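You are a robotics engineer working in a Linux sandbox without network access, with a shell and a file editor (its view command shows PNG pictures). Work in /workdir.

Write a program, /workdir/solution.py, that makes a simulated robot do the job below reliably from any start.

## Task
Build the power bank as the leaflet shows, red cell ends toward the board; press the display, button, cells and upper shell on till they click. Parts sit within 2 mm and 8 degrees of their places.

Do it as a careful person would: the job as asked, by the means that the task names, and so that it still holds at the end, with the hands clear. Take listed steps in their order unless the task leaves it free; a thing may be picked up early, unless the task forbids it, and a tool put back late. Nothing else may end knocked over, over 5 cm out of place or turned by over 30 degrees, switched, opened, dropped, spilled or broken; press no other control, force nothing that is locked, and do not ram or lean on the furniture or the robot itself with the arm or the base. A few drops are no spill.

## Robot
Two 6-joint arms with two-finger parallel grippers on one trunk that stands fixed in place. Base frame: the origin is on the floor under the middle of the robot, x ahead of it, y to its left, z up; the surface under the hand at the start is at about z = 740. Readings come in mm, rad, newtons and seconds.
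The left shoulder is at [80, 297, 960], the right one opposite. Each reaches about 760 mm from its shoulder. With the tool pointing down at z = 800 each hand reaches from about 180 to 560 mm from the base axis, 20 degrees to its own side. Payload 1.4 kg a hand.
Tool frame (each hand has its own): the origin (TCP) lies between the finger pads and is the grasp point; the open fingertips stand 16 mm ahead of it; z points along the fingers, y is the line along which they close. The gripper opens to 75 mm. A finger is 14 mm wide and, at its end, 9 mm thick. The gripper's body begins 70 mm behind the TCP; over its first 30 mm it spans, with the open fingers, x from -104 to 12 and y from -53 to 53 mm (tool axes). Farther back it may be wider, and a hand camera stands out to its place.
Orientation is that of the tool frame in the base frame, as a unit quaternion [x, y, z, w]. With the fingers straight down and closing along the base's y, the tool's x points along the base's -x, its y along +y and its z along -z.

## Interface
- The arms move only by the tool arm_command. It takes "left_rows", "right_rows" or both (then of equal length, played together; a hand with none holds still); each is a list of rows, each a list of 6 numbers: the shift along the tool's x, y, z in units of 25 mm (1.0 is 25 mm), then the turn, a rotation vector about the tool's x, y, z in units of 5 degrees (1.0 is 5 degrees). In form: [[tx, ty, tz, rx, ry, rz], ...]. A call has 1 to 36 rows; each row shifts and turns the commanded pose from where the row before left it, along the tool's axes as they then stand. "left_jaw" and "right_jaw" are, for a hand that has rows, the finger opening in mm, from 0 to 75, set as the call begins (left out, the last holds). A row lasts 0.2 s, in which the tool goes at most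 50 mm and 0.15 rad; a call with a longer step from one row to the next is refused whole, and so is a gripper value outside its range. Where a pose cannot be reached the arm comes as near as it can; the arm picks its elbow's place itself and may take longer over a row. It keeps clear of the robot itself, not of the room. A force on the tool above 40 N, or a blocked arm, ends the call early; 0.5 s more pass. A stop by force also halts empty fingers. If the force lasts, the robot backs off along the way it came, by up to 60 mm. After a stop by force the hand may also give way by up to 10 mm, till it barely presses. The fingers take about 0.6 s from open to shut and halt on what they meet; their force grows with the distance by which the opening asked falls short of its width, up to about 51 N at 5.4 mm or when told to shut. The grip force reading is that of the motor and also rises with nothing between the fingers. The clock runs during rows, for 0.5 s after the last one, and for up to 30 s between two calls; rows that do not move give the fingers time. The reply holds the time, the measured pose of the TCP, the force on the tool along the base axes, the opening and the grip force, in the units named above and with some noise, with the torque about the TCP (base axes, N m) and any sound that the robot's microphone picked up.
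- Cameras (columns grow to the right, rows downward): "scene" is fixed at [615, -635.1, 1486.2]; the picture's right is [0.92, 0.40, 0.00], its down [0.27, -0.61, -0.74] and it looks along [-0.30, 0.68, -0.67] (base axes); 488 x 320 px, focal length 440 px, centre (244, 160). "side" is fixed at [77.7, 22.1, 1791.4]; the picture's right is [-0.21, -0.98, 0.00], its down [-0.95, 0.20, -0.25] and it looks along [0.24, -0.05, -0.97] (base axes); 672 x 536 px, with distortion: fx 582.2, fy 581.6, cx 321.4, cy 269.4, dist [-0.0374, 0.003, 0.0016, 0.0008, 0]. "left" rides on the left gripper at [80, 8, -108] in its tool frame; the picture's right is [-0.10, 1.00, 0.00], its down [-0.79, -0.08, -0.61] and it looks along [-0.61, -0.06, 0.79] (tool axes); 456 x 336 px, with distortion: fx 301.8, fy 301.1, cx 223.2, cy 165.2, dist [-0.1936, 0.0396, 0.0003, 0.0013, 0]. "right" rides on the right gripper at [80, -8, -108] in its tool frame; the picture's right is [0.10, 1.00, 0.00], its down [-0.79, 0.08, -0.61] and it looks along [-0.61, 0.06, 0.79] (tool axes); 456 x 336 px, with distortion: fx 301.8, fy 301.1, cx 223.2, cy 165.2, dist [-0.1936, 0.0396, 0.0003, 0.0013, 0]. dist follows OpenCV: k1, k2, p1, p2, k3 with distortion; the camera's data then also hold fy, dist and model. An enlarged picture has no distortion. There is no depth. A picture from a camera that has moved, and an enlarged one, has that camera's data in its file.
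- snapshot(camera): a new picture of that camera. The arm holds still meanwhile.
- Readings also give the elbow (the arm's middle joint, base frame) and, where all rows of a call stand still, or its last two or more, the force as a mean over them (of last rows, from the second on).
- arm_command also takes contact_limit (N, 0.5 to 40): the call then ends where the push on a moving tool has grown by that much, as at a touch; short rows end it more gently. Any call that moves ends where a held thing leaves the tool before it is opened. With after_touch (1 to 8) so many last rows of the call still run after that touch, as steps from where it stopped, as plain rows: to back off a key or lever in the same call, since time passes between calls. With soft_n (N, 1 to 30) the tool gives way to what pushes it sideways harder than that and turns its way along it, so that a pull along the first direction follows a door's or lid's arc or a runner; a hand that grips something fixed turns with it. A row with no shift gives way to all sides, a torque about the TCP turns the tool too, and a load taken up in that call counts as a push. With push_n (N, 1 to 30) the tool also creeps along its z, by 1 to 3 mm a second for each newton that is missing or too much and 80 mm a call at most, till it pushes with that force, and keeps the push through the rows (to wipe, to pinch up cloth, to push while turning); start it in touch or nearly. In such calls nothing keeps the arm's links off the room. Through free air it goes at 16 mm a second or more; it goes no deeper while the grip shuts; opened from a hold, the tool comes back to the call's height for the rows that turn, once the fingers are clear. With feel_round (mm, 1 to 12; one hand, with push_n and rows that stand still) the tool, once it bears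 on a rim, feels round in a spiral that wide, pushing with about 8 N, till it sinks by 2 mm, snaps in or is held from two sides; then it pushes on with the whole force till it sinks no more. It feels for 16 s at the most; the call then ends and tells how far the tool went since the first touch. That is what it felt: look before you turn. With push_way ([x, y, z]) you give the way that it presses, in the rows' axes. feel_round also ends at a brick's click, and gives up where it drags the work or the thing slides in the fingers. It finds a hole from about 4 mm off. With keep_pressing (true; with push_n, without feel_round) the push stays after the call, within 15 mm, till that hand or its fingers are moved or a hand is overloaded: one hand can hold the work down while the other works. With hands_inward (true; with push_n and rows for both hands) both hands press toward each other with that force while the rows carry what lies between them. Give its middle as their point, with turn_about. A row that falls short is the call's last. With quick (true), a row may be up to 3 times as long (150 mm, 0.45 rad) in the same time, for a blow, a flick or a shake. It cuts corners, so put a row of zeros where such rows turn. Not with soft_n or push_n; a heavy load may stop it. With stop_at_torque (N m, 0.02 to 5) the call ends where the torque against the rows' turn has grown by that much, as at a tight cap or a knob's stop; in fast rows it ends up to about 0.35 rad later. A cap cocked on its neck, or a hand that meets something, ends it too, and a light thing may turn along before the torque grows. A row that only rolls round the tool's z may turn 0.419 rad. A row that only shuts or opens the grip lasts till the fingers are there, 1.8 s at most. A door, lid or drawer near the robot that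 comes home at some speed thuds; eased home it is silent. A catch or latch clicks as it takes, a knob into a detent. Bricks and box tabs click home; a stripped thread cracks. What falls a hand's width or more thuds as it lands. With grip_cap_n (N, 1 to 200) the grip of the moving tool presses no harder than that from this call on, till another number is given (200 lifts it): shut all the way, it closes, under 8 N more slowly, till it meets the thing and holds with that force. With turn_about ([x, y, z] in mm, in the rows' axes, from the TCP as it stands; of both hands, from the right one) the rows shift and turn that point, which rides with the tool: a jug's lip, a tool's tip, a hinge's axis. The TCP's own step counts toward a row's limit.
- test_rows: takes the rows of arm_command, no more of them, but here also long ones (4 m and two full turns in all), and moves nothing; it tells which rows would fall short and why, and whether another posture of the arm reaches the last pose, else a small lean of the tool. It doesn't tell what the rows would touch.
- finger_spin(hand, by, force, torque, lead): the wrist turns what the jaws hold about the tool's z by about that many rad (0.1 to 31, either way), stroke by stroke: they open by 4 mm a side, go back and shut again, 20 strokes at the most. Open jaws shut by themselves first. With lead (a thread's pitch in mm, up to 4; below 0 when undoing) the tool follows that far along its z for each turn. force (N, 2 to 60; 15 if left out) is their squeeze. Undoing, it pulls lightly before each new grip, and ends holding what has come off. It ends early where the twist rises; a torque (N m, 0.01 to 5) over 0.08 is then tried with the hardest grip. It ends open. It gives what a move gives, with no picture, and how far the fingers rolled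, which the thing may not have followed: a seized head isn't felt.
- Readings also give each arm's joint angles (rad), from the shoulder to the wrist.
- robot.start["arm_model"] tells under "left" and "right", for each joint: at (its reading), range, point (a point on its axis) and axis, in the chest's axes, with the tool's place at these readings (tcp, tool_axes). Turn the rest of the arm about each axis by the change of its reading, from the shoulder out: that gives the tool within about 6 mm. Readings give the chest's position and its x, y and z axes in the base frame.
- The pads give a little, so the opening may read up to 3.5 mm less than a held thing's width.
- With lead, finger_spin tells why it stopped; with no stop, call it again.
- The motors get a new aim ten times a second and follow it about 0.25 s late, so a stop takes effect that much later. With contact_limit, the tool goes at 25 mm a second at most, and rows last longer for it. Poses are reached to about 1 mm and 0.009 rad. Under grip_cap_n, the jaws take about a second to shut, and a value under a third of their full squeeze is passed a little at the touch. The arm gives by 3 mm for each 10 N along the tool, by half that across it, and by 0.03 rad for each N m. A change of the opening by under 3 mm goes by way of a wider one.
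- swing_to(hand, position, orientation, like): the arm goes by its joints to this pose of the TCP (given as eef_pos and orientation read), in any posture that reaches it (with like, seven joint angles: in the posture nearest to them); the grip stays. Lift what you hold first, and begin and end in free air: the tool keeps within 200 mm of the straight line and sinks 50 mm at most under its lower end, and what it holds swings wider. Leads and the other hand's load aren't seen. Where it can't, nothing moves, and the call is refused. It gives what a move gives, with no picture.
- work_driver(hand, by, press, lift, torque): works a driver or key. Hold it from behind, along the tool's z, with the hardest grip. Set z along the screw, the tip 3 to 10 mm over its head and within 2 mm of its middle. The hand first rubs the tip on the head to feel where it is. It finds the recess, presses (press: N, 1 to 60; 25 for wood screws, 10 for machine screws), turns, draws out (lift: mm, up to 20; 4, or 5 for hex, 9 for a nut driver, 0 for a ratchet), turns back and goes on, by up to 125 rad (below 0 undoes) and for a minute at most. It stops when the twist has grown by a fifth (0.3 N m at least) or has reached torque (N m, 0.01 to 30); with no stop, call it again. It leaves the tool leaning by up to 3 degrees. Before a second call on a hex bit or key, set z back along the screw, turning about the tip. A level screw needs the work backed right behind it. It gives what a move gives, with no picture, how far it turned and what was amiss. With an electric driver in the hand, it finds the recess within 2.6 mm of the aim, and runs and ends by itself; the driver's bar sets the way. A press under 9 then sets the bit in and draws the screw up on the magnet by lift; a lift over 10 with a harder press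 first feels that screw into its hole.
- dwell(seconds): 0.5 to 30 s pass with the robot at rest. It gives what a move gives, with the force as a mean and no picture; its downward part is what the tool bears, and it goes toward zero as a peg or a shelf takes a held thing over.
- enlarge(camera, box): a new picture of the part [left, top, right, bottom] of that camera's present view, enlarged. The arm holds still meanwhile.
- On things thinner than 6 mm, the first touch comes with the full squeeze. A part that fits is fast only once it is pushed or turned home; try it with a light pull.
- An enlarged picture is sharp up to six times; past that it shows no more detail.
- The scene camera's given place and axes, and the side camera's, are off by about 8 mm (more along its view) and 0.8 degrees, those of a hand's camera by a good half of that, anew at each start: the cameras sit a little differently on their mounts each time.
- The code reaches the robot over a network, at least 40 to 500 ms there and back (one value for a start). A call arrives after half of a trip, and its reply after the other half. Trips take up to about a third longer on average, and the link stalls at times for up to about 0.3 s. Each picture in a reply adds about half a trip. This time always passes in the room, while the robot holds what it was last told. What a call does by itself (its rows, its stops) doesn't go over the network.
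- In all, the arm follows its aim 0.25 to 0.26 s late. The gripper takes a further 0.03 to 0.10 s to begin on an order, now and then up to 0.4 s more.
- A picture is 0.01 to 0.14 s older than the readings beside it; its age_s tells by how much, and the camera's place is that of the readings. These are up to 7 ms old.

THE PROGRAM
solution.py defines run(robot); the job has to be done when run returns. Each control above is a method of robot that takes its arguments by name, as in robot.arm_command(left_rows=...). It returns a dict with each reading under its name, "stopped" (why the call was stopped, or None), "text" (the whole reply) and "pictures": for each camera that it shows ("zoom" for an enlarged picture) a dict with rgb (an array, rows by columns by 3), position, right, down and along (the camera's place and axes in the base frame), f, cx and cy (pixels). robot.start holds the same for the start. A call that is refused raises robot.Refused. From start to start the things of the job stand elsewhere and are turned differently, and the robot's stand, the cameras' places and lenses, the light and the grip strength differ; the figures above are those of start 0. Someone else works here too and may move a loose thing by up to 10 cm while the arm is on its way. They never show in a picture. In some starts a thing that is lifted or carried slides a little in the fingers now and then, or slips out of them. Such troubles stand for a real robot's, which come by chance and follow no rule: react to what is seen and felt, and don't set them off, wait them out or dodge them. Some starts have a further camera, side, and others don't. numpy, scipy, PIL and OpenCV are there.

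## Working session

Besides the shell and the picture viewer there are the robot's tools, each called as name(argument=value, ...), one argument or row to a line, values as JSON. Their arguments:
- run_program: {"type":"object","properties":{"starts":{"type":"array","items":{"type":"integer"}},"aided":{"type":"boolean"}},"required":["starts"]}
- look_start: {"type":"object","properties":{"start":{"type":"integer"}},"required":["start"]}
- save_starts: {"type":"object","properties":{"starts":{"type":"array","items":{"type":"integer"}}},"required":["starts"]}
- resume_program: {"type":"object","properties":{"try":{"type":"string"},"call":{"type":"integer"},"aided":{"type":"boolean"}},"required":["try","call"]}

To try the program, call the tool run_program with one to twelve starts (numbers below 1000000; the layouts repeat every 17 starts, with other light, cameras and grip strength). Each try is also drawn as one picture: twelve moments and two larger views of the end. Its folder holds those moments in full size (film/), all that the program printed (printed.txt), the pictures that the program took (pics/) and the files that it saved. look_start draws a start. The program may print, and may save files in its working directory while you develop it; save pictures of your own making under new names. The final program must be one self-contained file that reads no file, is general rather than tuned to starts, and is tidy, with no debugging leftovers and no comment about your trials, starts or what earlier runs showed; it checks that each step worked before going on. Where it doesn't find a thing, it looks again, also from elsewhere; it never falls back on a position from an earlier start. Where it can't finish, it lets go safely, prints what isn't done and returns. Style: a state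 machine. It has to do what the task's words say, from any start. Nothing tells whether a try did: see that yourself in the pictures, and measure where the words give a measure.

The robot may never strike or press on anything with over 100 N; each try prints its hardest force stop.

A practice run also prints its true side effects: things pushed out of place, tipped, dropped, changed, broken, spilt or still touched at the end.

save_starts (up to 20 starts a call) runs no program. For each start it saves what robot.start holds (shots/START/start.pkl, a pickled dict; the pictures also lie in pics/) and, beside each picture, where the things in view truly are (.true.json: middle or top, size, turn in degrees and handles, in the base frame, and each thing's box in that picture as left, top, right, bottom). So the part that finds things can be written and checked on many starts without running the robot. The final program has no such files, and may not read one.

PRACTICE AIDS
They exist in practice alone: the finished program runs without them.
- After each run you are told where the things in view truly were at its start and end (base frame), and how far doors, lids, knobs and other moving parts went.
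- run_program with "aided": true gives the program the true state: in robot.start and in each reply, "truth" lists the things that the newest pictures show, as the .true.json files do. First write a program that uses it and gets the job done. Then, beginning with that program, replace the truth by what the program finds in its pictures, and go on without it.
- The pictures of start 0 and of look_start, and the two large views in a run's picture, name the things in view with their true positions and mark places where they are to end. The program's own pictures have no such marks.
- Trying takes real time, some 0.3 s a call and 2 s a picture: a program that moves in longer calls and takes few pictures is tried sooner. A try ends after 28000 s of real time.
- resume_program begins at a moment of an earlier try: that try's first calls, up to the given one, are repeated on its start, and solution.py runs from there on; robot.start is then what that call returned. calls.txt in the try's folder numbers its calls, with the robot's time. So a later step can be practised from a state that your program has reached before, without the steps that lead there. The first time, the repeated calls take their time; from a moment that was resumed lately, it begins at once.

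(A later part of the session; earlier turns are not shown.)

```bash
cd /workdir; cat src/60_world.py src/70_room.py src/80_plan.py
```

```text
# ---------------------------------------------------------------------------
# The things on the bench
# ---------------------------------------------------------------------------

BENCH_TOP, MAT_THICKNESS = 740.0, 3.0
FINGER_SHAPES = [Shape([(UNKNOWN, points) for _, points in finger_solids(0) if points[:, 1].mean() * sign > 0])
                 for sign in (1, -1)]
GRIPPER_BODY = Shape([box(UNKNOWN, (-104, 15), both(60), (-100, -58))])


def hand_shapes(arm):
    hand = arm.pose()
    return [(GRIPPER_BODY, hand)] + [(shape, hand @ shift(y=sign * arm.width / 2))
                                     for shape, sign in zip(FINGER_SHAPES, (1, -1))]


class Thing:
    """A part. Its node is its pose on the bench, or in the frame of the arm or the shell that carries it."""

    def __init__(self, kind, belief):
        self.kind, self.belief = kind, belief
        self.node = belief.add(np.eye(4), np.zeros(6))
        self.carrier = None
        self.known = False

    def pose(self):
        return self.node.value if self.carrier is None else self.carrier.pose() @ self.node.value

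    def middle(self):
        return apply(self.pose(), self.kind.shape.middle)

    def points(self):
        return apply(self.pose(), self.kind.shape.points)

    def hand_to(self, carrier):
        self.belief.assign(self.node, self.pose if carrier is None else lambda: inv(carrier.pose()) @ self.pose())
        self.carrier = carrier

    def loosen(self, mm, angle):
        self.belief.loosen(self.node, self.kind.doubt(mm, angle))

    def put(self, T):
        """Forgets where it was and takes it to be about here."""
        self.carrier, self.known, self.node.value = None, True, T
        self.belief.loosen(self.node, [20, 20, 20, 0.2, 0.2, 0.2], keep=0)

    def rest(self, on_mat):
        """Takes in that it rests on the bench (0), on the uneven mat (1) or partly on both."""
        face, points = self.kind.face_down(self.pose()), self.kind.shape.points
        foot = self.kind.shape.middle + face * ((points - self.kind.shape.middle) @ face).max()
        height = BENCH_TOP + MAT_THICKNESS * on_mat
        sigma = np.array([0.004, 0.004, 0.3] if on_mat == 0 else [0.1, 0.1, 1.3])
        level = np.array([axis for axis in np.eye(3) if abs(axis @ face) < 0.5])
        if self.kind.spin is not None and not face[self.kind.spin]:
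            sigma[:2][level[:, self.kind.spin] == 0] = 0.004
        self.belief.observe(lambda: np.r_[level @ self.pose()[2, :3], apply(self.pose(), foot)[2] - height],
                            np.diag(sigma ** -2))


class World:
    def __init__(self, robot):
        self.belief = Belief()
        self.arms = [Arm(robot, self.belief, side) for side in ("left", "right")]
        self.things = [Thing(kind, self.belief) for kind in KINDS for _ in range(kind.number)]
        self.shell = self.things[0]

    def riders(self, carrier):
        return [thing for thing in self.things if thing.known and thing.carrier is carrier]

    def whole_shape(self, thing):
        """A thing's shape, with all that has been put into it."""
        added = [(colour, apply(rider.node.value, points))
                 for rider in self.riders(thing) for colour, points in rider.kind.solids]
        return Shape(thing.kind.solids + added) if added else thing.kind.shape

    def scene(self, arm, without=None):
        """What may hide a thing from an arm's camera, or show behind it."""
        return hand_shapes(arm) + [(thing.kind.shape, thing.pose()) for thing in self.things
                                   if thing.known and (without is None or without not in (thing, thing.carrier))]

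    def take_in(self, fit, eye, seen):
        """Takes in a fit made with the camera at `eye`; seen() is what the belief has for that pose in the camera."""
        back = inv(fit.T) @ eye
        self.belief.observe(lambda: twist(back @ seen()), fit.information, fit.pull)

    def find_fingers(self, arm, picture):
        """Learns from the fingers how the camera sits on the hand."""
        def seen():
            return inv(arm.mount.value)

        shape, picture.eye = Shape(finger_solids(arm.width)), arm.mount.value
        spread = self.belief.spread(seen)
        reach = picture.f / 130 * (1 + 2.5 * math.sqrt(spread[1, 1]))
        fit = fit_shape(picture, shape, slide_shape(picture, shape, np.eye(4), (), reach)[1], np.eye(4), spread,
                        reaches=(10, 6, 3, 2))
        if fit.support > 0.5:
            self.take_in(fit, picture.eye, seen)
        picture.eye = arm.eye()
        return fit.support > 0.5

    def measure(self, arm, thing, picture, slack=1.5):
        """Seeks a thing in a picture near where it should be, give or take `slack` mm; tells whether it is there."""
        def seen():
            return inv(arm.eye()) @ thing.pose()

        picture.eye = arm.eye()
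        shape, T, others = self.whole_shape(thing), thing.pose(), self.scene(arm, thing)
        spread = self.belief.spread(seen)
        moved = (slack, min(2 * slack / thing.kind.reach, 0.1))
        loose = spread + np.diag(thing.kind.doubt(*moved) ** 2)
        scale = picture.f / np.linalg.norm(thing.middle() - picture.eye[:3, 3])
        start = slide_shape(picture, shape, T, others, 2.5 * scale * math.sqrt(loose.diagonal()[:3].max()))[1]
        fit = fit_shape(picture, shape, start, T, loose, others, (10, 6, 3, 2))
        if fit.support < 0.5 or fit.count < 15:
            return False
        stray = twist(inv(T) @ fit.T)
        if stray @ np.linalg.solve(np.eye(6) + fit.information @ spread, fit.information @ stray) > 20:
            thing.loosen(*moved)
        self.take_in(fit, picture.eye, seen)
        return True


# ---------------------------------------------------------------------------
# The room about the hands: a map of heights
# ---------------------------------------------------------------------------

GRID = 2.0
MAP_X, MAP_Y = np.arange(0, 900, GRID), np.arange(-640, 640, GRID)
MAP_CELLS = np.stack(np.meshgrid(MAP_X, MAP_Y, indexing="ij"), -1)
BEAM_FRONT, BEAM_TOP = 168.0, 835.0


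def cells_of(points):
    rows = np.clip(((points[..., 0] - MAP_X[0]) / GRID + 0.5).astype(np.int32), 0, len(MAP_X) - 1)
    return rows, np.clip(((points[..., 1] - MAP_Y[0]) / GRID + 0.5).astype(np.int32), 0, len(MAP_Y) - 1)


def disc(radius):
    return cv2.getStructuringElement(cv2.MORPH_ELLIPSE, (2 * round(radius / GRID) + 1,) * 2)


def finger_points(width):
    """Points on both fingers' faces, close together at the tips."""
    points = []
    for z in (16, 12, 8, 3, -4, -12, -24, -38, -52):
        back, thick = -4.5 - 0.9 * (16 - z), np.interp(z, (-66, -12, 16), (31, 7.7, 3.1))
        for x in np.linspace(back, 6.5, 4 if z > 0 else 5):
            points += [(x, sign * (width / 2 + y), z) for sign in (1, -1) for y in (0, thick)]
    return np.array(points)


BODY_POINTS = np.array([(x, y, z) for z in (-70, -100, -170) for x in np.linspace(-104, 12, 6)
                        for y in np.linspace(-53, 53, 5) if z == -70 or x in (-104, 12) or abs(y) == 53])
CAMERA_POINTS = np.vstack([apply(camera_mount(sign), box(0, both(21), both(21), (-24, 3))[1]) for sign in (1, -1)])


class Room:
    """Where the hand cameras have seen bare bench or mat. All else beyond the bench's near edge counts as tall."""

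    def __init__(self):
        self.views = []
        self.bench = self.mat = np.zeros(MAP_CELLS.shape[:2], bool)
        self.ground = np.full(MAP_CELLS.shape[:2], BENCH_TOP, np.float32)
        self.inside = np.full(MAP_CELLS.shape[:2], -100, np.float32)

    def add(self, arm, picture):
        """Keeps a picture, with the readings from which its camera's pose follows."""
        pixels = np.stack(np.meshgrid(*(np.arange(0, n, 4) for n in picture.size)), -1)
        owner = picture.render(hand_shapes(arm), pixels.reshape(-1, 2))[2].reshape(pixels.shape[:2])
        hidden = cv2.resize(cv2.dilate(np.uint8(owner >= 0), np.ones((5, 5))), tuple(picture.size))
        label = np.select([hidden > 0, picture.suits(BENCH) > 0.1, picture.suits(MAT) > 0.1, picture.tone[..., 0] > -0.6],
                          [0, 1, 2, 3], 4)
        self.views.append((arm, arm.joints, picture, np.uint8(label)))

    def draw(self):
        cells = np.dstack([MAP_CELLS, np.full(MAP_CELLS.shape[:2], BENCH_TOP)])
        seen = np.zeros((5, *MAP_CELLS.shape[:2]), bool)
        for arm, joints, picture, label in self.views:
            picture.eye = tool_at(joints + arm.bend(joints), arm.sign) @ arm.mount.value
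            found = cv2.remap(label, np.float32(picture.project(cells)), None, cv2.INTER_NEAREST)
            seen |= found == np.arange(5)[:, None, None]
        bench, mat = (cv2.morphologyEx(np.uint8(mask), cv2.MORPH_OPEN, disc(8)) for mask in seen[1:3])
        count, labels, sizes, _ = cv2.connectedComponentsWithStats(cv2.morphologyEx(mat, cv2.MORPH_CLOSE, disc(16)))
        mat = np.zeros_like(mat)
        if count > 1:
            largest = np.argwhere(labels == 1 + sizes[1:, cv2.CC_STAT_AREA].argmax())
            cv2.fillConvexPoly(mat, cv2.convexHull(np.int32(largest[:, ::-1])), 1)
        free = cv2.morphologyEx(bench | mat, cv2.MORPH_CLOSE, disc(44)) > 0
        shares = np.linspace(0.3, 1, 40)[:, None, None, None]
        behind = free[cells_of(MAP_CELLS * shares)].any(0)
        tall = cv2.morphologyEx(np.uint8(~free & (behind | seen[3])), cv2.MORPH_OPEN, disc(16))
        self.inside = GRID * (cv2.distanceTransform(tall, cv2.DIST_L2, 5) - cv2.distanceTransform(1 - tall, cv2.DIST_L2, 5))
        self.mat = mat > 0
        self.bench = (cv2.erode(bench, disc(8)) > 0) & (cv2.dilate(mat, disc(8)) == 0)
        self.ground = np.float32(BENCH_TOP + MAT_THICKNESS * cv2.erode(mat, disc(6)))


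class Clearance:
    """Rates hand poses against the room and some things in it."""

    def __init__(self, room, things):
        self.room = room
        tops = np.zeros_like(room.ground)
        for thing in things:
            points, footprint = thing.points(), np.zeros(tops.shape, np.uint8)
            cv2.fillConvexPoly(footprint, cv2.convexHull(np.stack(cells_of(points)[::-1], -1)), 1)
            tops = np.maximum(tops, footprint * np.float32(points[:, 2].max()))
        self.near, self.wide = (cv2.dilate(tops, disc(radius)) for radius in (2, 12))
        self.wide = np.maximum(self.wide, room.ground)

    def reach_cost(self, arm, poses):
        """Low where the arm has room to move about these poses, endless where it cannot take them."""
        joints = joints_for(poses, arm.sign)
        readings = joints - arm.offsets.value
        spare = np.minimum(readings - JOINT_LOW, JOINT_HIGH - readings).min(-1)
        possible = (spare > 0) & (joints[..., 2] > JOINT_LOW[2]) & (poses[..., 1, 3] * arm.sign > -140)
        return np.where(possible, np.clip(1 - spare / 0.2, 0, 1) ** 2, np.inf)

    def body_cost(self, poses, load=np.zeros((0, 3))):
        """The cost of how near the gripper's body, its camera and a load come to the bench, the robot and tall things.

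        Tall things may lean back, as a card that stands there does, so a high point may reach over them at a price.
        """
        points = np.vstack([CAMERA_POINTS, BODY_POINTS, load]) @ poses[:, :3, :3].transpose(0, 2, 1) + poses[:, None, :3, 3]
        where, height = cells_of(points), points[..., 2] - BENCH_TOP
        inside = self.room.inside[where]
        low = (points[..., 2] - self.wide[where])[:, :points.shape[1] - len(load)].min(1)
        fouls = np.maximum((inside - 0.33 * height + 8).max(1), 1 - low)
        front = np.where((np.arange(points.shape[1]) < len(CAMERA_POINTS)) & (points[..., 2] > BEAM_TOP), 110, BEAM_FRONT)
        fouls = np.maximum(fouls, (front - points[..., 0]).max(1))
        return np.where(fouls > 0, 50 + fouls, 0) + np.clip(inside.max(1) + 25, 0, None) / 15

    def finger_cost(self, poses, width):
        """The cost of how near the fingers come to other things while they open from this width."""
        cost = 0.0
        for opening, price in ((width + 3, 6.0), (width + 8, 3.0), (width + 16, 0.5)):
            points = finger_points(min(opening, OPEN)) @ poses[:, :3, :3].transpose(0, 2, 1) + poses[:, None, :3, 3]
            cost = cost + price * (points[..., 2] < self.near[cells_of(points)] + 2).any(1)
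        return cost

    def cost(self, arm, poses, width):
        cost = self.reach_cost(arm, poses) + self.reach_cost(arm, shift(z=50) @ poses) + 2 * (1 + poses[:, 2, 2])
        some = np.flatnonzero(np.isfinite(cost))
        for part in np.array_split(some, 1 + len(some) // 2000):
            cost[part] += self.body_cost(poses[part]) + self.finger_cost(poses[part], width)
        return cost


# ---------------------------------------------------------------------------
# Planning: which hand takes a part how, and whether it must be set down on the way
# ---------------------------------------------------------------------------

LEAN_IN, LEAN_OUT = -38 * DEG, 45 * DEG
TIP_CORNERS = np.array([(-4.5, 0, 16), (6.5, 0, 16)])
CARRY_HEIGHT = BENCH_TOP + 45
HOME = np.array([300.0, 0.0])
HOPELESS = 100.0


def workable(poses, width, floor):
    """Hand poses with their lean limited and their fingertips kept off the floor, and what that costs."""
    lean = np.arctan2(-poses[:, 2, 0], -poses[:, 2, 2])
    excess = lean - np.clip(lean, LEAN_IN, LEAN_OUT)
    upright = np.tile(np.eye(4), (len(poses), 1, 1))
    upright[:, :3, :3] = Rotation.from_rotvec(np.outer(excess, Y)).as_matrix()
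    poses = poses @ shift(*FINGERTIP) @ upright @ shift(*-FINGERTIP)
    lowest = (poses[:, 2, :3] @ TIP_CORNERS.T).min(1) + poses[:, 2, 3] - np.abs(poses[:, 2, 1]) * (width / 2 + 6)
    rise = np.clip(floor + 0.8 - lowest, 0, None)
    poses[:, 2, 3] += rise
    fine = (np.abs(excess) < 12 * DEG) & (np.abs(poses[:, 2, 1]) < 0.4) & (rise < 6)
    return poses, np.where(fine, rise / 6 + 3 * np.abs(excess), np.inf)


@dataclass
class Move:
    thing: Thing
    arm: Arm
    grasp: Grasp
    turn: np.ndarray        # the turn of the part, leaving it alike, that goes with the grasp
    aside: np.ndarray       # where to set it down if it does not go into the shell; may be None
    direct: bool
    cost: float


class Planner:
    def __init__(self, world, room):
        self.world, self.room = world, room
        self.grudges = Counter()

    def clearance(self, *without):
        return Clearance(self.room, [thing for thing in self.world.things if thing.known and thing not in without
                                     and thing.carrier not in (*without, *self.world.arms)])

    def grasp_costs(self, clearance, kind, rests):
        """For each pose of a part at rest, each arm and each grasp: the cost of that hand pose."""
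        floors = np.array([apply(T, kind.shape.points)[:, 2].min() for T in rests])
        costs = np.full((len(rests), 2, len(kind.grasps)), np.inf)
        for number, grasp in enumerate(kind.grasps):
            poses, cost = workable(rests @ grasp.G, grasp.width, floors)
            some = np.flatnonzero(np.isfinite(cost))
            for side, arm in enumerate(self.world.arms if len(some) else ()):
                costs[some, side, number] = 1 + grasp.cost + cost[some] + clearance.cost(arm, poses[some], grasp.width)
        return costs

    def seat_costs(self, clearance, kind, seats):
        """As grasp_costs, for putting a part into its seat."""
        costs = np.full((len(seats), 2, len(kind.grasps)), np.inf)
        for number, grasp in enumerate(kind.grasps):
            for side, arm in enumerate(self.world.arms if grasp.fits else ()):
                costs[:, side, number] = 1 + clearance.cost(arm, seats @ grasp.G, grasp.width)
        return costs

    def resting_places(self, clearance, kind, faces):
        """Poses in which a part could be set down on bare bench, at places spread about the middle."""
        bare = self.room.bench & (clearance.wide <= BENCH_TOP)
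        spots = np.array([(x, y, BENCH_TOP) for x in range(240, 521, 20) for y in range(-300, 321, 20)])
        edge = np.linspace(kind.shape.corners, kind.shape.corners[::-1], 15).reshape(-1, 3)
        edge = np.vstack([edge, kind.shape.points])
        places = []
        for face, yaw in itertools.product(faces, np.arange(12) * 30 * DEG):
            T = kind.resting(face, (0, 0, 0), yaw)
            fits = spots[bare[cells_of(spots[:, None] + apply(T, edge))].all(1)]
            for wish in itertools.product((290, 370, 440), (-200, -70, 70, 200)):
                if len(fits):
                    places.append(pose(fits[np.linalg.norm(fits[:, :2] - wish, axis=1).argmin()]) @ T)
        return np.unique(np.reshape(places, (-1, 4, 4)), axis=0)

    def shell_costs(self, poses, steps):
        """For poses of the lower shell: the cost of the hardest of these steps."""
        clearance = Clearance(self.room, [])
        return np.max([self.seat_costs(clearance, kind, poses @ seat).min((1, 2)) for kind, seat in steps], 0)

    def plan(self, things, steps):
        """The first move on the cheapest way to bring one of these parts into the seat of the first step.

        For the lower shell: to a place at which all the steps can be done.
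        """
        kind, shell = things[0].kind, self.world.shell
        upright = all(kind.face_down(thing.pose()) is kind.faces[0] for thing in things)
        clearance = self.clearance(*things[:1] if len(things) == 1 else ())
        places = self.resting_places(clearance, kind, kind.faces[:1] if upright else kind.faces)
        costs = self.grasp_costs(clearance, kind, places) + 1
        if kind is LOWER:
            finish, resting = np.full(costs.shape[1:], np.inf), 10 * self.shell_costs(places, steps)
        else:
            finish = self.seat_costs(self.clearance(shell, *things), kind, (shell.pose() @ steps[0][1])[None])[0]
            resting = np.full(len(places), np.inf)
        for _ in range(4):
            onward = costs + resting[:, None, None]
            held = np.minimum(finish, onward.min(0, initial=np.inf))
            resting = np.minimum(resting, (costs + held).min((1, 2)))
        moves = []
        for thing in things:
            picks = self.grasp_costs(self.clearance(thing), kind, thing.pose() @ np.array(kind.turns))
            grudges = [[self.grudges[thing, arm, grasp] for grasp in kind.grasps] for arm in self.world.arms]
            total = picks + held + grudges
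            alike, side, number = np.unravel_index(total.argmin(), total.shape)
            ways = onward[:, side, number]
            moves.append(Move(thing, self.world.arms[side], kind.grasps[number], kind.turns[alike],
                              places[ways.argmin()] if np.isfinite(ways).any() else None,
                              bool(finish[side, number] <= held[side, number]), total.min()))
        return min(moves, key=lambda move: move.cost)

    def route(self, arm, goal):
        """Poses from where a hand is to a goal: up, across by the joints, and down, bowed away from tall things."""
        start, clearance = arm.pose(), self.clearance()
        load = np.vstack([TIP_CORNERS, *(apply(thing.node.value, thing.kind.shape.corners)
                                         for thing in self.world.riders(arm))])
        first, last = joints_for(start, arm.sign), joints_for(goal, arm.sign)
        shares = np.linspace(0, 1, 2 + int(np.abs((last - first) * (18, 14, 12, 10, 9, 9)).max()))
        level = np.array([tool_at(first + share * (last - first), arm.sign) for share in shares])
        lowest = (level[:, 2, :3] @ np.vstack([load, CAMERA_POINTS, BODY_POINTS]).T).min(1)
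        level[:, 2, 3] = np.maximum(start[2, 3] + shares * (goal[2, 3] - start[2, 3]), CARRY_HEIGHT - lowest)
        bow = np.sqrt(np.sin(math.pi * shares).clip(0))
        homeward = HOME - level[:, :2, 3]
        homeward /= np.maximum(np.linalg.norm(homeward, axis=1, keepdims=True), 100)
        routes = []
        for pull, lift in itertools.product((0, 50, 110), (0, 60)):
            path = level.copy()
            path[:, :3, 3] += bow[:, None] * np.c_[pull * homeward, np.full(len(path), lift)]
            cost = clearance.body_cost(path, load) + np.minimum(clearance.reach_cost(arm, path), 3)
            routes.append((cost.max() + cost.mean() + (pull + lift) / 100, len(routes), path))
        path = [start]
        for T in [*min(routes)[2], goal]:
            path += between(path[-1], T)
        return path[1:]
```

```bash
cd /workdir; cat src/90_job.py; for f in params.py P.json kinds_dev.py hooks.py aided.py lib.py build.py; do echo "#### $f"; cat dev/$f; done
```

```text
# ---------------------------------------------------------------------------
# The job, as a state machine: each state is a method that returns the next one
# ---------------------------------------------------------------------------

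GRIP_FORCE = 20
HOVER = 7.0
SURVEY = (((260, 170, 1000), -6 * DEG), ((390, 170, 1000), 0), ((465, 150, 1000), 16 * DEG))


def gap(points, A, B):
    """How far apart, across the bench, these points of a body lie at two poses of it."""
    return float(np.linalg.norm((apply(A, points) - apply(B, points))[:, :2], axis=1).max())


class Job:
    def __init__(self, robot):
        self.world, self.room = World(robot), Room()
        self.planner = Planner(self.world, self.room)
        self.shell = self.world.shell
        self.placed = []        # the parts that sit in their seats, in the order of the steps
        self.busy = None        # the arm that is out over the bench
        self.move = None
        self.attempts = Counter()
        self.clicked = False

    def run(self):
        state = self.start
        while state is not None:
            state = state()

    # -- Skills ---------------------------------------------------------------

    def park(self, arm):
        self.travel(arm, hand_pose((235, 290 * arm.sign, 1020)))
        self.busy = None

    def travel(self, arm, goal, width=None):
        if self.busy not in (None, arm):
            self.park(self.busy)
        self.busy = arm
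        options = {} if width is None else {arm.side + "_jaw": float(min(width, OPEN))}
        path = [arm.aim(T) for T in self.planner.route(arm, goal)]
        arm.send(path + path[-1:], **options)

    def see(self, arm, thing, slack=1.5):
        return self.world.measure(arm, thing, arm.picture(thing.points(), 5 + 3 * slack), slack)

    def see_shell(self, arm, seat, slack=1.0):
        around = apply(self.shell.pose() @ seat, box(0, both(30), both(30), (0, 10))[1])
        return self.world.measure(arm, self.shell, arm.picture(around, 10), slack)

    def align(self, arm, wanted, look, points, tolerance):
        """Settles the hand on the pose wanted() till, after look(), these points of the hand are near enough."""
        for attempt in range(10):
            arm.settle(wanted())
            if not look():
                return False
            error = gap(points, arm.pose(), wanted())
            note("align", attempt, error, twist(inv(wanted()) @ arm.pose()))
            arm.retrim(1.0 if attempt == 0 or error > 1.5 else 0.7)
            if error < tolerance * (1 + attempt / 8):
                return True
        return False

    def hand_for(self, thing, T):
        """The pose of the hand that holds a thing at T."""
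        return T @ inv(thing.node.value)

    def let_go(self, arm, thing, play, carrier=None):
        arm.jaws(self.move.grasp.width + 2 * play)
        thing.hand_to(carrier)
        thing.loosen(2, 0.1)

    # -- States ---------------------------------------------------------------

    def start(self):
        for arm in self.world.arms:
            arm.swing(hand_pose((235, 290 * arm.sign, 1020)))
        return self.survey

    def survey(self):
        for arm in self.world.arms:
            for number, (position, lean) in enumerate(SURVEY):
                self.travel(arm, hand_pose(np.multiply(position, (1, arm.sign, 1)), 0, lean), OPEN)
                picture = arm.picture()
                if number == 0:
                    self.world.find_fingers(arm, picture)
                    tips = apply(arm.pose(), box(0, (0, 6), both(42), (-14, 16))[1])
                    self.world.find_fingers(arm, arm.picture(tips, 3))
                self.room.add(arm, picture)
                spot_things(self.world, arm, picture)
        self.room.draw()
        return self.choose

    def choose(self):
        steps = STEPS[len(self.placed):]
        if not steps:
            return self.finish
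        self.attempts[len(self.placed)] += 1
        if self.attempts[len(self.placed)] > 5:
            return self.finish
        kind = steps[0][0]
        if self.planner.shell_costs(self.shell.pose()[None], steps)[0] > 8:
            kind = LOWER
        things = [thing for thing in self.world.things if thing.kind is kind and thing.known and thing not in self.placed]
        if not things:
            return self.finish
        self.move = self.planner.plan(things, steps)
        note("move", kind.name, self.move.arm.side, kind.grasps.index(self.move.grasp), self.move.direct, self.move.cost)
        if self.move.cost > HOPELESS:
            return self.finish
        return self.pick

    def pick(self):
        thing, arm, grasp = self.move.thing, self.move.arm, self.move.grasp
        self.world.belief.assign(thing.node, lambda: thing.node.value @ self.move.turn)

        def grip_pose():
            return workable((thing.pose() @ grasp.G)[None], grasp.width, thing.points()[:, 2].min())[0][0]

        def over(clear):
            T = grip_pose()
            return shift(z=thing.points()[:, 2].max() + clear - apply(T, TIP_CORNERS)[:, 2].min()) @ T

        self.travel(arm, over(40), grasp.width + 30)
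        if not self.see(arm, thing, 4):
            note("not there")
            return self.choose
        if not self.align(arm, lambda: over(HOVER), lambda: self.see(arm, thing), [FINGERTIP], 1.2):
            return self.choose
        arm.jaws(grasp.width + 9)
        arm.move_down(arm.pose()[2, 3] - grip_pose()[2, 3])
        note("at grip", twist(inv(grip_pose()) @ arm.pose()))
        arm.jaws(0, GRIP_FORCE)
        note("width", arm.width)
        if abs(arm.width - grasp.width) > 4:
            arm.jaws(grasp.width + 9)
            arm.move_down(-30)
            return self.choose
        thing.hand_to(arm)
        across = np.abs(grasp.G[:3, 1])
        self.world.belief.loosen(thing.node, np.r_[0.4 + 3 * across, 0.2 - 0.18 * across])

        def off_centre():
            D = thing.node.value @ grasp.G
            return np.array([D[1, 3], D[1, 0], D[1, 2]])

        self.world.belief.observe(off_centre, np.diag(np.array([0.15, 0.008, 0.015]) ** -2))
        arm.move_down(-25, 5)
        seen = self.see(arm, thing, 1.0)
        note("in hand", seen, twist(thing.node.value @ grasp.G))
        return self.insert if self.move.direct else self.set_aside

    def set_aside(self):
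        thing, arm, grasp, place = self.move.thing, self.move.arm, self.move.grasp, self.move.aside

        def down():
            T = workable(self.hand_for(thing, place)[None], grasp.width, BENCH_TOP)[0][0]
            low = min(apply(T @ thing.node.value, thing.kind.shape.points)[:, 2].min(), apply(T, TIP_CORNERS)[:, 2].min())
            return shift(z=BENCH_TOP - low) @ T

        self.travel(arm, shift(z=40) @ down())
        self.see(arm, thing)
        arm.settle(shift(z=10) @ down())
        arm.retrim()
        arm.move_down(arm.pose()[2, 3] - down()[2, 3] + 0.5)
        self.let_go(arm, thing, 6)
        arm.move_down(-30, 5)
        thing.loosen(3, 0.2)
        thing.rest(0)
        note("set aside", self.see(arm, thing, 3), twist(inv(place) @ thing.pose()))
        return self.choose

    def insert(self):
        thing, arm, grasp = self.move.thing, self.move.arm, self.move.grasp
        kind, seat = STEPS[len(self.placed)]

        def over(height):
            return self.hand_for(thing, self.shell.pose() @ shift(z=height) @ seat)

        aside = shift(y=30 if kind is UPPER else 0)
        self.travel(arm, over(kind.entry + 30) @ aside)
        if not self.world.measure(arm, self.shell, arm.picture(self.shell.points(), 10), 4):
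            note("no shell")
        self.see(arm, thing)
        corners = apply(thing.node.value, kind.shape.corners)
        if kind is UPPER:
            self.align(arm, lambda: over(kind.entry + HOVER) @ aside,
                       lambda: self.world.measure(arm, self.shell, arm.picture(self.shell.points(), 5), 1), corners, 2)
        ok = self.align(arm, lambda: over(kind.entry + HOVER),
                        lambda: self.see(arm, thing, 0.7) and (kind is UPPER or self.see_shell(arm, seat)), corners,
                        0.8 if kind is UPPER else 0.5)
        note("aligned", ok, "in hand", twist(thing.node.value @ grasp.G))
        arm.move_down(arm.pose()[2, 3] - over(kind.release)[2, 3])
        self.see(arm, thing, 0.7)
        kind is UPPER or self.see_shell(arm, seat)
        note("down", twist(inv(self.shell.pose() @ seat) @ thing.pose()), "force", arm.reply[arm.side + "_force"])
        self.let_go(arm, thing, 1.8 if kind is CELL else 4, self.shell)
        before = arm.pose()
        arm.move_down(-8)
        note("rose", twist(inv(before) @ arm.pose()))
        arm.send([arm.aim(shift(z=10) @ arm.pose(), -1)], **{arm.side + "_jaw": 60})
        self.inspect(arm, thing, seat)
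        if kind.clicks:
            self.press(arm, thing, seat, before)
        self.placed.append(thing)
        return self.choose

    def inspect(self, arm, thing, seat):
        self.shell.loosen(1, 0.01)
        self.shell.rest(0)
        thing.known = False
        a = self.see_shell(arm, seat)
        thing.known = True
        thing.loosen(2, 0.05)
        b = self.see(arm, thing, 2)
        note("INSPECT", thing.kind.name, a, b, twist(thing.node.value))

    def press(self, arm, thing, seat, like):
        top = apply(thing.pose(), (0, 0, thing.kind.shape.high[2]))
        T = pose(top, like[:3, :3]) @ shift(*-FINGERTIP)
        arm.jaws(6 if thing.kind is CELL else 1)
        self.align(arm, lambda: shift(z=HOVER) @ T, lambda: True, [FINGERTIP], 1.0)
        arm.move_down(arm.pose()[2, 3] - T[2, 3])
        command = arm.command
        for depth in range(3, 22, 3):
            try:
                arm.send([shift(z=-depth) @ command] * 2)
            except Blocked as trouble:
                note(trouble)
                break
            note("press", depth, "moved", twist(inv(T) @ arm.pose())[:3], arm.reply[arm.side + "_force"], sounds(arm))
            if sounds(arm):
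                break
        arm.send([arm.aim(shift(z=h) @ T, -1) for h in (0, 5, 10, 20, 20)])
        arm.jaws(60)
        self.inspect(arm, thing, seat)

    def finish(self):
        if self.busy is not None:
            self.park(self.busy)


def run(robot):
    Job(robot).run()
#### params.py
# parametrised models, for measuring
def m_lower(p):
    S=[rounded(WHITE,both(p['L']),both(p['W']),(0,p['rim']),p['cr'],top=p['rt'],bottom=p['rb'])]
    fl=p['floor']
    # the tray: floor slab plus walls, so that the inside is open
    S=[rounded(WHITE,both(p['L']),both(p['W']),(0,fl),p['cr'],bottom=p['rb'])]
    full=rounded(WHITE,both(p['L']),both(p['W']),(fl-0.5,p['rim']),p['cr'],top=p['rt'])[1]
    wi,li=p['wi'],p['li']
    for s in(-1,1):
        a=full[full[:,1]*s>0].copy();a[:,1]=s*np.maximum(a[:,1]*s,wi);S.append((WHITE,a))
        a=full[full[:,0]*s>0].copy();a[:,0]=s*np.maximum(a[:,0]*s,li);S.append((WHITE,a))
        S.append(roofed(WHITE,both(p['lo']),(s*wi,s*p['wo']),(fl,p['lip']),both(p['lo']),(s*p['wr0'],s*p['wr1']),p['rise']))
        for e in(-1,1):
            S.append(roofed(WHITE,(s*li,s*p['lo']),(e*p['notch'],e*p['wo']),(fl,p['lip']),(s*p['lr0'],s*p['lr1']),(e*p['notch'],e*p['wo']),p['rise']))
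    S.append(rounded(UNKNOWN,both(p['L']+.05),both(p['W']+.05),(-.05,fl-.1),p['cr'],bottom=p['rb']))
    skin=rounded(UNKNOWN,both(p['L']+.05),both(p['W']+.05),(fl-.5,p['rim']-1),p['cr'])[1]
    for s in(-1,1):
        a=skin[skin[:,1]*s>0].copy();a[:,1]=s*np.maximum(a[:,1]*s,wi+1);S.append((UNKNOWN,a))
        a=skin[skin[:,0]*s>0].copy();a[:,0]=s*np.maximum(a[:,0]*s,li+1);S.append((UNKNOWN,a))
    for c in(p['ra'],p['rb_']):
        S.append(roofed(WHITE,(c-p['rw'],c+p['rw']),both(wi),(fl,p['rib']),(c-.2,c+.2),both(wi),2))
    for x in((p['ra'],p['slot']-p['sw']),(p['slot']+p['sw'],p['rb_'])):
        S.append(roofed(WHITE,x,both(p['cw']),(fl,p['mid']),x,both(.15),1.5))
    for s in(-1,1):
        y=s*p['my']
        for x in(p['m0'],p['m0']+p['pitch']): S.append(box(BLACK,(x-p['mw'],x+p['mw']),(y-p['ml'],y+p['ml']),(fl,fl+.05)))
        for x in(p['p0'],p['p0']+p['pitch']):
            S.append(box(RED,(x-p['pw'],x+p['pw']),(y-p['pl'],y+p['pl']),(fl,fl+.05)))
            S.append(box(RED,(x-p['pl'],x+p['pl']),(y-p['pw'],y+p['pw']),(fl,fl+.05)))
    return S
def m_torch(p):
    return [rounded(YELLOW,both(p['a']),both(p['b']),(0,p['h']),p['r'],top=p['t'],bottom=p['t']),
            box(WHITE,(-p['a']-.05,p['wx']),both(p['wy']),(p['wz'],p['h']+.05))]
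def m_bar(p):
    return [rounded(BLACK,both(p['a']),both(p['b']),(0,p['h']),p['r'],top=p['t'],bottom=p['t'])]+[box(METAL,both(p['pa']),(s*p['y0'],s*p['y1']),(p['z0'],p['z1'])) for s in(-1,1)]
def m_display(p):
    return [rounded(BLACK,both(p['a']),both(p['b']),(0,p['h']),p['r'],top=p['t'],bottom=p['t2']),box(BLUE,both(p['sa']),both(p['sb']),(p['h']-1,p['h']+p['up']))]
def m_button(p):
    return [lathe(RED,[(0,p['r']-p['cb']),(p['cb'],p['r']),(p['h']-p['c'],p['r']),(p['h'],p['r']-p['c'])])]
def m_cell(p):
    r,c=p['r'],p['c']
    return [lathe(PURPLE,[(-p['l'],r-c),(-p['l']+c,r),(p['band'],r)],axis=0),lathe(RED,[(p['band'],r),(p['l1']-c,r),(p['l1'],r-c)],axis=0),
            lathe(METAL,[(-p['l']-.1,p['m0']),(-p['l']+1,p['m0'])],axis=0,sides=16),lathe(METAL,[(p['l1']-1,p['m1']),(p['l1']+.1,p['m1'])],axis=0,sides=16)]
def m_board(p):
    t=p['t']
    S=[box(GREEN,both(p['a']),both(p['b']),(0,t)),box(METAL,(p['u0'],p['u1']),both(p['uy']),(t,p['uz'])),
       roofed(BLACK,(p['hx']-p['ha'],p['hx']+p['ha']),(p['hy']-p['hb'],p['hy']+p['hb']),(t,p['hz']),(p['hx']-p['ha']+p['hc'],p['hx']+p['ha']-p['hc']),(p['hy']-p['hb']+p['hc'],p['hy']+p['hb']-p['hc']),p['hr']),
       box(METAL,(p['sx']-p['sa'],p['sx']+p['sa']),(p['sy']-p['sa'],p['sy']+p['sa']),(t,p['sz'])),
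       lathe(BLACK,[(p['sz'],p['sr']),(p['st']-p['sc'],p['sr']),(p['st'],p['sr2'])],(p['sx'],p['sy']),sides=10),
       box(UNKNOWN,(p['u1']-1,p['u1']+.05),both(p['uy']-.5),(t+.5,p['uz']-.5))]
    for s in(-1,1): S.append(box(UNKNOWN,(p['ox']-p['oa'],p['ox']+p['oa']),(s*p['oy']-p['oa'],s*p['oy']+p['oa']),(t-1,t+.05)))
    return S
def m_upper(p):
    h=p['h']
    return [rounded(GREY,both(p['L']),both(p['W']),(0,h),p['cr'],top=p['t'],bottom=p['b']),
            lathe(BLACK,[(h-1,p['r']),(h+.05,p['r'])],(p['ox'],p['oy']),sides=20),
            box(BLACK,(p['wx']-p['wa'],p['wx']+p['wa']),(p['wy']-p['wb'],p['wy']+p['wb']),(h-1,h+.05))]
P={'lower':dict(L=94,W=24.5,rim=8,cr=4,rt=.3,rb=.8,floor=2,wi=20.9,li=90.4,wo=22.7,lo=92.3,lip=12.5,wr0=21.5,wr1=22.1,lr0=91,lr1=91.7,rise=1.5,notch=7.7,ra=-79.4,rb_=61,rw=1.2,rib=15,slot=-9.4,sw=3,cw=1,mid=12,my=11.1,m0=-69.2,p0=-23.2,pitch=71.8,mw=1.5,ml=5.5,pw=1.65,pl=6),
'torch':dict(a=4.5,b=14,h=17,r=.7,t=.5,wx=0,wy=6.7,wz=3.5),
'bar':dict(a=2.4,b=20.5,h=16,r=.4,t=.3,pa=2.55,y0=4.5,y1=17.5,z0=2,z1=16.1),
'display':dict(a=5.5,b=11,h=14,r=.7,t=.4,t2=.4,sa=4.3,sb=9.8,up=.1),
'button':dict(r=4.5,h=15,c=.9,cb=.5),
'cell':dict(r=9.1,c=.6,l=32.5,l1=32.3,band=20.5,m0=7,m1=6.5),
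'board':dict(a=13.5,b=20,t=1.6,u0=0,u1=13.5,uy=7,uz=8,hx=-7.5,hy=-7.5,ha=2.2,hb=8,hz=5.5,hc=.6,hr=1,sx=-7.5,sy=13,sa=3.3,sz=4,sr=1.8,sr2=1,st=8,sc=1.2,ox=8,oy=15,oa=2.3),
'upper':dict(L=94,W=24.5,h=16,cr=4,t=.6,b=.3,r=5.8,ox=69.3,oy=13,wx=69.3,wy=-7.5,wa=4.6,wb=10)}
MK=dict(lower=m_lower,torch=m_torch,bar=m_bar,display=m_display,button=m_button,cell=m_cell,board=m_board,upper=m_upper)
NAMES={'white lower shell':'lower','black contact bar':'bar','yellow torch module':'torch','green charger board':'board','blue charge display':'display','red button cap':'button','purple cell':'cell','grey upper shell':'upper'}
def m_fingers(p,w):
    S=[]
    def fx(z): return p['f0']+(p['f1']-p['f0'])*(16-z)/78
    def bx(z): return p['b0']+(p['b1']-p['b0'])*(16-z)/66
    for s in(-1,1):
        def sec(z,y0,y1,inset=0,grow=0): return [(x,s*(w/2+y),z) for x,y in[(fx(z)+grow,y0),(fx(z)-inset+grow,y1),(bx(z)-grow,y0),(bx(z)+2-grow,y1)]]
        S.append((FINGER,np.array(sec(p['zp'],0,p['tp'])+sec(p['zq'],0,p['tp']+1)+sec(p['zk'],p['rq'],p['tp']+2))))
        S.append((FINGER,np.array(sec(16,p['n0'],p['n1'],.3)+sec(p['zn'],p['tp']-.1,p['t0'],.6)+sec(p['zk'],p['tp']+1,p['tk'],.6))))
        S.append((UNKNOWN,np.array(sec(p['zk']+1.5,0,p['tk']+.5,0,.5)+sec(-66,0,31,0,2))))
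    return S
P['fingers']=dict(f0=6.5,f1=9,b0=-5.2,b1=-54,zp=14.8,tp=1.2,n0=1.6,n1=2.6,zn=15,t0=3.16,zk=-11.5,tk=7.7,zq=-2,rq=1)
#### P.json
{"lower": {"L": 94.0, "W": 24.354, "rim": 7.267, "cr": 3.721, "rt": 0.3, "rb": 0.8, "floor": 2.543, "wi": 20.481, "li": 90.4, "wo": 22.369, "lo": 91.914, "lip": 11.544, "wr0": 21.199, "wr1": 22.016, "lr0": 90.994, "lr1": 91.562, "rise": 1.5, "notch": 7.795, "ra": -79.4, "rb_": 61.0, "rw": 1.2, "rib": 15.08, "slot": -9.4, "sw": 3.0, "cw": 1.0, "mid": 12.0, "my": 11.084, "m0": -69.124, "p0": -23.127, "pitch": 71.782, "mw": 1.446, "ml": 5.456, "pw": 1.647, "pl": 5.942}, "torch": {"a": 4.478, "b": 13.985, "h": 17.076, "r": 0.759, "t": 0.458, "wx": -0.529, "wy": 7.068, "wz": 3.418}, "bar": {"a": 2.456, "b": 20.48, "h": 15.948, "r": 0.443, "t": 0.264, "pa": 2.635, "y0": 5.166, "y1": 17.31, "z0": 2.916, "z1": 16.203}, "display": {"a": 5.486, "b": 10.94, "h": 14.11, "r": 0.762, "t": 0.036, "t2": 0.006, "sa": 4.628, "sb": 9.504, "up": 0.116}, "button": {"r": 4.44, "h": 15.054, "c": 0.54, "cb": 0.062}, "cell": {"r": 9.228, "c": 0.756, "l": 32.495, "l1": 32.259, "band": 21.087, "m0": 6.162, "m1": 7.119}, "board": {"a": 13.574, "b": 19.935, "t": 1.378, "u0": 0.08, "u1": 13.598, "uy": 6.955, "uz": 8.172, "hx": -7.222, "hy": -6.939, "ha": 2.546, "hb": 8.001, "hz": 5.245, "hc": 0.722, "hr": 1.057, "sx": -7.172, "sy": 13.015, "sa": 3.474, "sz": 3.988, "sr": 1.958, "sr2": 1.151, "st": 8.163, "sc": 1.598, "ox": 8.0, "oy": 15.0, "oa": 2.3}, "upper": {"L": 94.0, "W": 24.096, "h": 16.076, "cr": 3.622, "t": -0.078, "b": 0.237, "r": 5.8, "ox": 69.3, "oy": 13.0, "wx": 69.3, "wy": -7.5, "wa": 4.6, "wb": 10.0}, "fingers": {"f0": 6.5, "f1": 7.518, "b0": -4.46, "b1": -64.324, "zp": 15.809, "tp": 0.92, "n0": 1.637, "n1": 2.622, "zn": 15.148, "t0": 3.187, "zk":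 -11.569, "tk": 7.736, "zq": 2.255, "rq": 0.827}}#### kinds_dev.py
def _solids(n): return MK[n](P[n])
LOWER_SOLIDS, TORCH_SOLIDS, BAR_SOLIDS, BOARD_SOLIDS = map(_solids, ('lower', 'torch', 'bar', 'board'))
DISPLAY_SOLIDS, BUTTON_SOLIDS, CELL_SOLIDS, UPPER_SOLIDS = map(_solids, ('display', 'button', 'cell', 'upper'))
def finger_solids(width): return m_fingers(P['fingers'], width)
#### hooks.py
# ---- development hooks ----
import pickle, time, os, traceback
NAMES={'white lower shell':LOWER,'black contact bar':BAR,'yellow torch module':TORCH,'green charger board':BOARD,'blue charge display':DISPLAY,'red button cap':BUTTON,'purple cell':CELL,'grey upper shell':UPPER}
DEV=dict(calls=0,n=0,truth=[],log=[],replies=[],t0=time.time());NOTES=open('notes.txt','w')
def note(*a):
    def f(x):
        if isinstance(x,np.ndarray) and x.shape==(6,): return '[%.1f %.1f %.1f | %.1f %.1f %.1f]'%(*x[:3],*x[3:]/DEG)
        if isinstance(x,np.ndarray): return str(np.round(x,1).tolist())
        return '%.2f'%x if isinstance(x,float) else str(x)
    NOTES.write('%d %s\n'%(DEV['calls'],' '.join(map(f,a))));NOTES.flush()
def sounds(arm): return [l for l in arm.sounds.split('\n') if l and not l.startswith(('left_','right_','time_s','chest','left joints','right joints'))]
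class Proxy:
    def __init__(s,robot): s.robot=robot;s.start=robot.start;s.Refused=robot.Refused;DEV['truth']=robot.start.get('truth',[])
    def __getattr__(s,name):
        def call(**k):
            r=getattr(s.robot,name)(**k);DEV['calls']+=1
            DEV['replies'].append((name,k,dict(r,pictures={c:{a:b for a,b in p.items() if a!='rgb'} for c,p in r.get('pictures',{}).items()})))
            if r.get('truth'):DEV['truth']=r['truth']
            if name in('enlarge','snapshot'):DEV['pic']=list(r['pictures'].values())[0]
            extra=[l for l in r['text'].split('\n') if l and not l.startswith(('left_','right_','time_s','chest','left joints','right joints','truth'))]
            if extra and name!='enlarge':note('  reply',r['stopped'],[l[:150] for l in extra])
            return r
        return call
def overlay(pic,items,others=(),text=''):
    im=np.clip(pic.rgb,0,255).astype('u1')
    for shape,T in items:
        o=find_outline(pic,shape,T,others)
        if not len(o.points): continue
        off,cl=find_edges(pic,o,3)
        for p,a,c in zip(o.pixels,off,cl):
            cv2.circle(im,tuple(int(round(v*16)) for v in p),12,(0,255,0) if abs(a)<1.3 and c>.15 else (255,0,255),-1,cv2.LINE_AA,4)
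    cv2.putText(im,text,(4,14),0,0.5,(255,255,0),1)
    return im
_fit=fit_shape
def fit_shape(picture,shape,T,prior,spread,others=(),*a,**k):
    f=_fit(picture,shape,T,prior,spread,others,*a,**k);DEV['fit']=(f,shape,others,prior);return f
_measure=World.measure
def measure(self,arm,thing,picture,*a,**k):
    ok=_measure(self,arm,thing,picture,*a,**k);f,shape,others,prior=DEV['fit'];DEV['n']+=1
    cv2.imwrite('m%03d_%d_%s.jpg'%(DEV['calls'],DEV['n'],thing.kind.name[:3]),overlay(picture,[(shape,f.T)],others,'%d %s %s %.2f %d'%(DEV['calls'],thing.kind.name,ok,f.support,f.count))[...,::-1])
    note('  see',thing.kind.name,ok,f.support,f.count,twist(inv(prior)@f.T))
    DEV['log'].append(dict(call=DEV['calls'],kind=thing.kind.name,ok=ok,support=f.support,side=arm.side,balance=arm.balance,f=picture.f,centre=picture.centre,eye=picture.eye,T=f.T,width=arm.width,hand=arm.pose(),me=self.things.index(thing),
        things=[(t.kind.name,t.pose(),'arm' if isinstance(t.carrier,Arm) else 'shell' if t.carrier else None) if t.known else None for t in self.things]))
    return ok
World.measure=measure
def run(robot):
    job=Job(Proxy(robot));DEV['job']=job
    try: job.run()
    except Exception: note(traceback.format_exc());print('CRASH',traceback.format_exc()[-300:])
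    finally:
        for a in job.world.arms: note(a.side,'offsets',(a.offsets.value*1000).round().tolist(),'sag',a.sag.value*1000)
        note('real time',time.time()-DEV['t0']);pickle.dump(DEV['log'],open('log.pkl','wb'));pickle.dump((robot.start,DEV['replies']),open('replies.pkl','wb'))
#### aided.py
def spot_things(world,arm,picture):
    for t in DEV['truth']:
        kind=NAMES.get(t['name'])
        if kind is None: continue
        same=[x for x in world.things if x.kind is kind]
        old=[x for x in same if x.known and np.linalg.norm(x.middle()-t['centre'])<25]
        if not picture.holds(picture.project(np.array(t['centre'])),10) or picture.render(hand_shapes(arm),picture.project(np.array([t['centre']])))[2][0]>=0: continue
        thing=(old+[x for x in same if not x.known]+same)[0]
        if not old:
            mat=float(t['foot_top_z'][0]>741.5 or 0<t['tilt']<45)
            thing.put(kind.resting(kind.faces[0] if t['tilt']<45 else X,(*t['centre'][:2],740+3*mat),t['yaw']*DEG))
            world.belief.loosen(thing.node,[2,2,2,.2,.2,.03],keep=0);thing.rest(mat)
        world.measure(arm,thing,arm.picture(thing.points(),30),1)
_choose=Job.choose
def choose(self):
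    for t in self.world.arms[0].robot.start['truth']:
        kind=NAMES.get(t['name'])
        if kind is None or kind is CELL: continue
        thing=[x for x in self.world.things if x.kind is kind][0]
        if not thing.known and not self.placed:
            note('UNSEEN',kind.name);mat=float(t['foot_top_z'][0]>741.5 or 0<t['tilt']<45)
            thing.put(kind.resting(kind.faces[0] if t['tilt']<45 else X,(*t['centre'][:2],740+3*mat),t['yaw']*DEG))
            self.world.belief.loosen(thing.node,[2,2,2,.2,.2,.03],keep=0);thing.rest(mat)
    return _choose(self)
Job.choose=choose
#### lib.py
import pickle,sys,time,glob,os,json
from PIL import Image
sys.path.insert(0,'/workdir')
from mont import mont
from scipy.optimize import least_squares
sys.path.insert(0,'/workdir/dev');import build
open('/tmp/lib_src.py','w').write(build.source());exec(compile(build.source(),'/tmp/lib_src.py','exec'))
exec(open('/workdir/dev/params.py').read())
np.set_printoptions(precision=2,suppress=True,linewidth=170)
def campose(p):
    U,_,V=np.linalg.svd(np.c_[p['right'],p['down'],p['along']]);return pose(p['position'],U@V)
def truth_pose(t):
    n=NAMES[t['name']];T=pose(t['centre'],rot(Z*t['yaw']*DEG))
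    return T if n=='cell' else T@shift(z=-t['size'][2]/2)
def draw(pic,items,scale=1,others=(),text=''):
    im=cv2.resize(np.clip(pic.rgb,0,255).astype('u1'),None,fx=scale,fy=scale,interpolation=cv2.INTER_CUBIC)
    for k,(shape,T) in enumerate(items):
        o=find_outline(pic,shape,T,[x for j,x in enumerate(items) if j!=k]+list(others))
        if not len(o.points): continue
        off,cl=find_edges(pic,o,3)
        for p,a,c in zip(o.pixels,off,cl):
            cv2.circle(im,tuple(int(round(v*16)) for v in (p+.5)*scale-.5),14,(0,255,0) if abs(a)<1.3 and c>.15 else (255,0,255),-1,cv2.LINE_AA,4)
    cv2.putText(im,text,(4,14),0,0.5,(255,255,0),1)
    return im
def mount(sg):
    p=np.array([80,8*sg,-108.]);al=unit(np.array([0,0,-4.])-p);r=unit(np.cross(Z,-al)*1.0);r=r*np.sign(r[1]);return pose(p,np.c_[r,np.cross(al,r),al])
if os.path.exists('/workdir/dev/P.json'):
    for _k,_v in json.load(open('/workdir/dev/P.json')).items(): P[_k].update({a:b for a,b in _v.items() if a in P[_k]})
def saveP(): json.dump({k:{a:round(float(b),3) for a,b in v.items()} for k,v in P.items()},open('/workdir/dev/P.json','w'))
def loadpic(f):
    d=json.load(open(f.replace('.png','.json')));d['rgb']=np.array(Image.open(f).convert('RGB'));return d
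def bundle(make,p,sig,views,poses,psig,reaches=(6,4,3,3,2,2),verbose=True):
    """views: (picture, pose index, extra args, others). p is updated in place; sig: name->prior sigma."""
    names=list(sig);p0=dict(p);n=len(names);poses=list(poses);prior=list(poses)
    for reach in reaches:
        cache={};rows=[];
        for pic,k,ex,others in views:
            if ex not in cache:
                sh=Shape(make(p,*ex));D=[]
                for a in names:
                    q=dict(p);q[a]+=1e-3;D.append((np.vstack([x for _,x in make(q,*ex)])-sh.points)/1e-3)
                cache[ex]=sh,np.array(D)
            sh,D=cache[ex];o=find_outline(pic,sh,poses[k],others,spacing=3)
            if not len(o.points):continue
            off,cl=find_edges(pic,o,reach);sl,sc=edge_slopes(pic,poses[k],o)
            dp=D[:,o.edges[:,0]]*(1-o.places)[:,None]+D[:,o.edges[:,1]]*o.places[:,None]
            J=np.zeros((len(off),n+6*len(poses)));J[:,:n]=np.einsum('aij,ij->ia',dp,sl[:,:3]);J[:,n+6*k:n+6*k+6]=sl
            rows.append((J,off,cl,sc))
        J,off,cl,sc=map(np.concatenate,zip(*rows));noise=np.hypot(.45,.04*sc);w=np.clip(cl/.4,0,1)**2/(3*noise)**2
        K=np.r_[[sig[a] for a in names],np.tile(psig,len(poses))]**-2.;stray=np.r_[[p[a]-p0[a] for a in names],np.concatenate([twist(inv(a)@b) for a,b in zip(prior,poses)])]
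        st=np.zeros(len(K))
        for width in np.geomspace(max(reach,2),max(reach/3,1),5):
            r=w/(1+((off-J@st)/(width*noise/.6))**2)**2;H=J.T@(J*r[:,None])+np.diag(K);st=np.linalg.solve(H,J.T@(r*off)-K*stray)
        for a,d in zip(names,st):p[a]+=d
        poses=[T@untwist(st[n+6*k:n+6*k+6]) for k,T in enumerate(poses)]
        res=off-J@st;g=(abs(res)<2.2*noise)&(cl>.15)
    sd=np.sqrt(np.diag(np.linalg.inv(H)))
    if verbose: print('support %.2f rms %.2f'%(g.mean(),res[g].std()),' '.join('%s=%.2f(%.2f)'%(a,p[a],s) for a,s in zip(names,sd)))
    return poses
#### build.py
"""build.py [extra files]: src + dev models + extras -> solution.py"""
import glob,sys,json,os
def source(extras=()):
    out=''
    for f in sorted(glob.glob('/workdir/src/*.py')):
        if f.endswith('23_kinds.py') and not os.path.exists('/workdir/src/22_models.py'):
            out+=open('/workdir/dev/params.py').read()+'\nfor _k,_v in %r.items(): P[_k].update({a:b for a,b in _v.items() if a in P[_k]})\n'%json.load(open('/workdir/dev/P.json'))+open('/workdir/dev/kinds_dev.py').read()
        out+=open(f).read()
    for f in extras: out+='\n'+open(f).read()
    return out
if __name__=='__main__':
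    s=source(sys.argv[1:]).rstrip('\n')+'\n';compile(s,'solution.py','exec');open('/workdir/solution.py','w').write(s)
```

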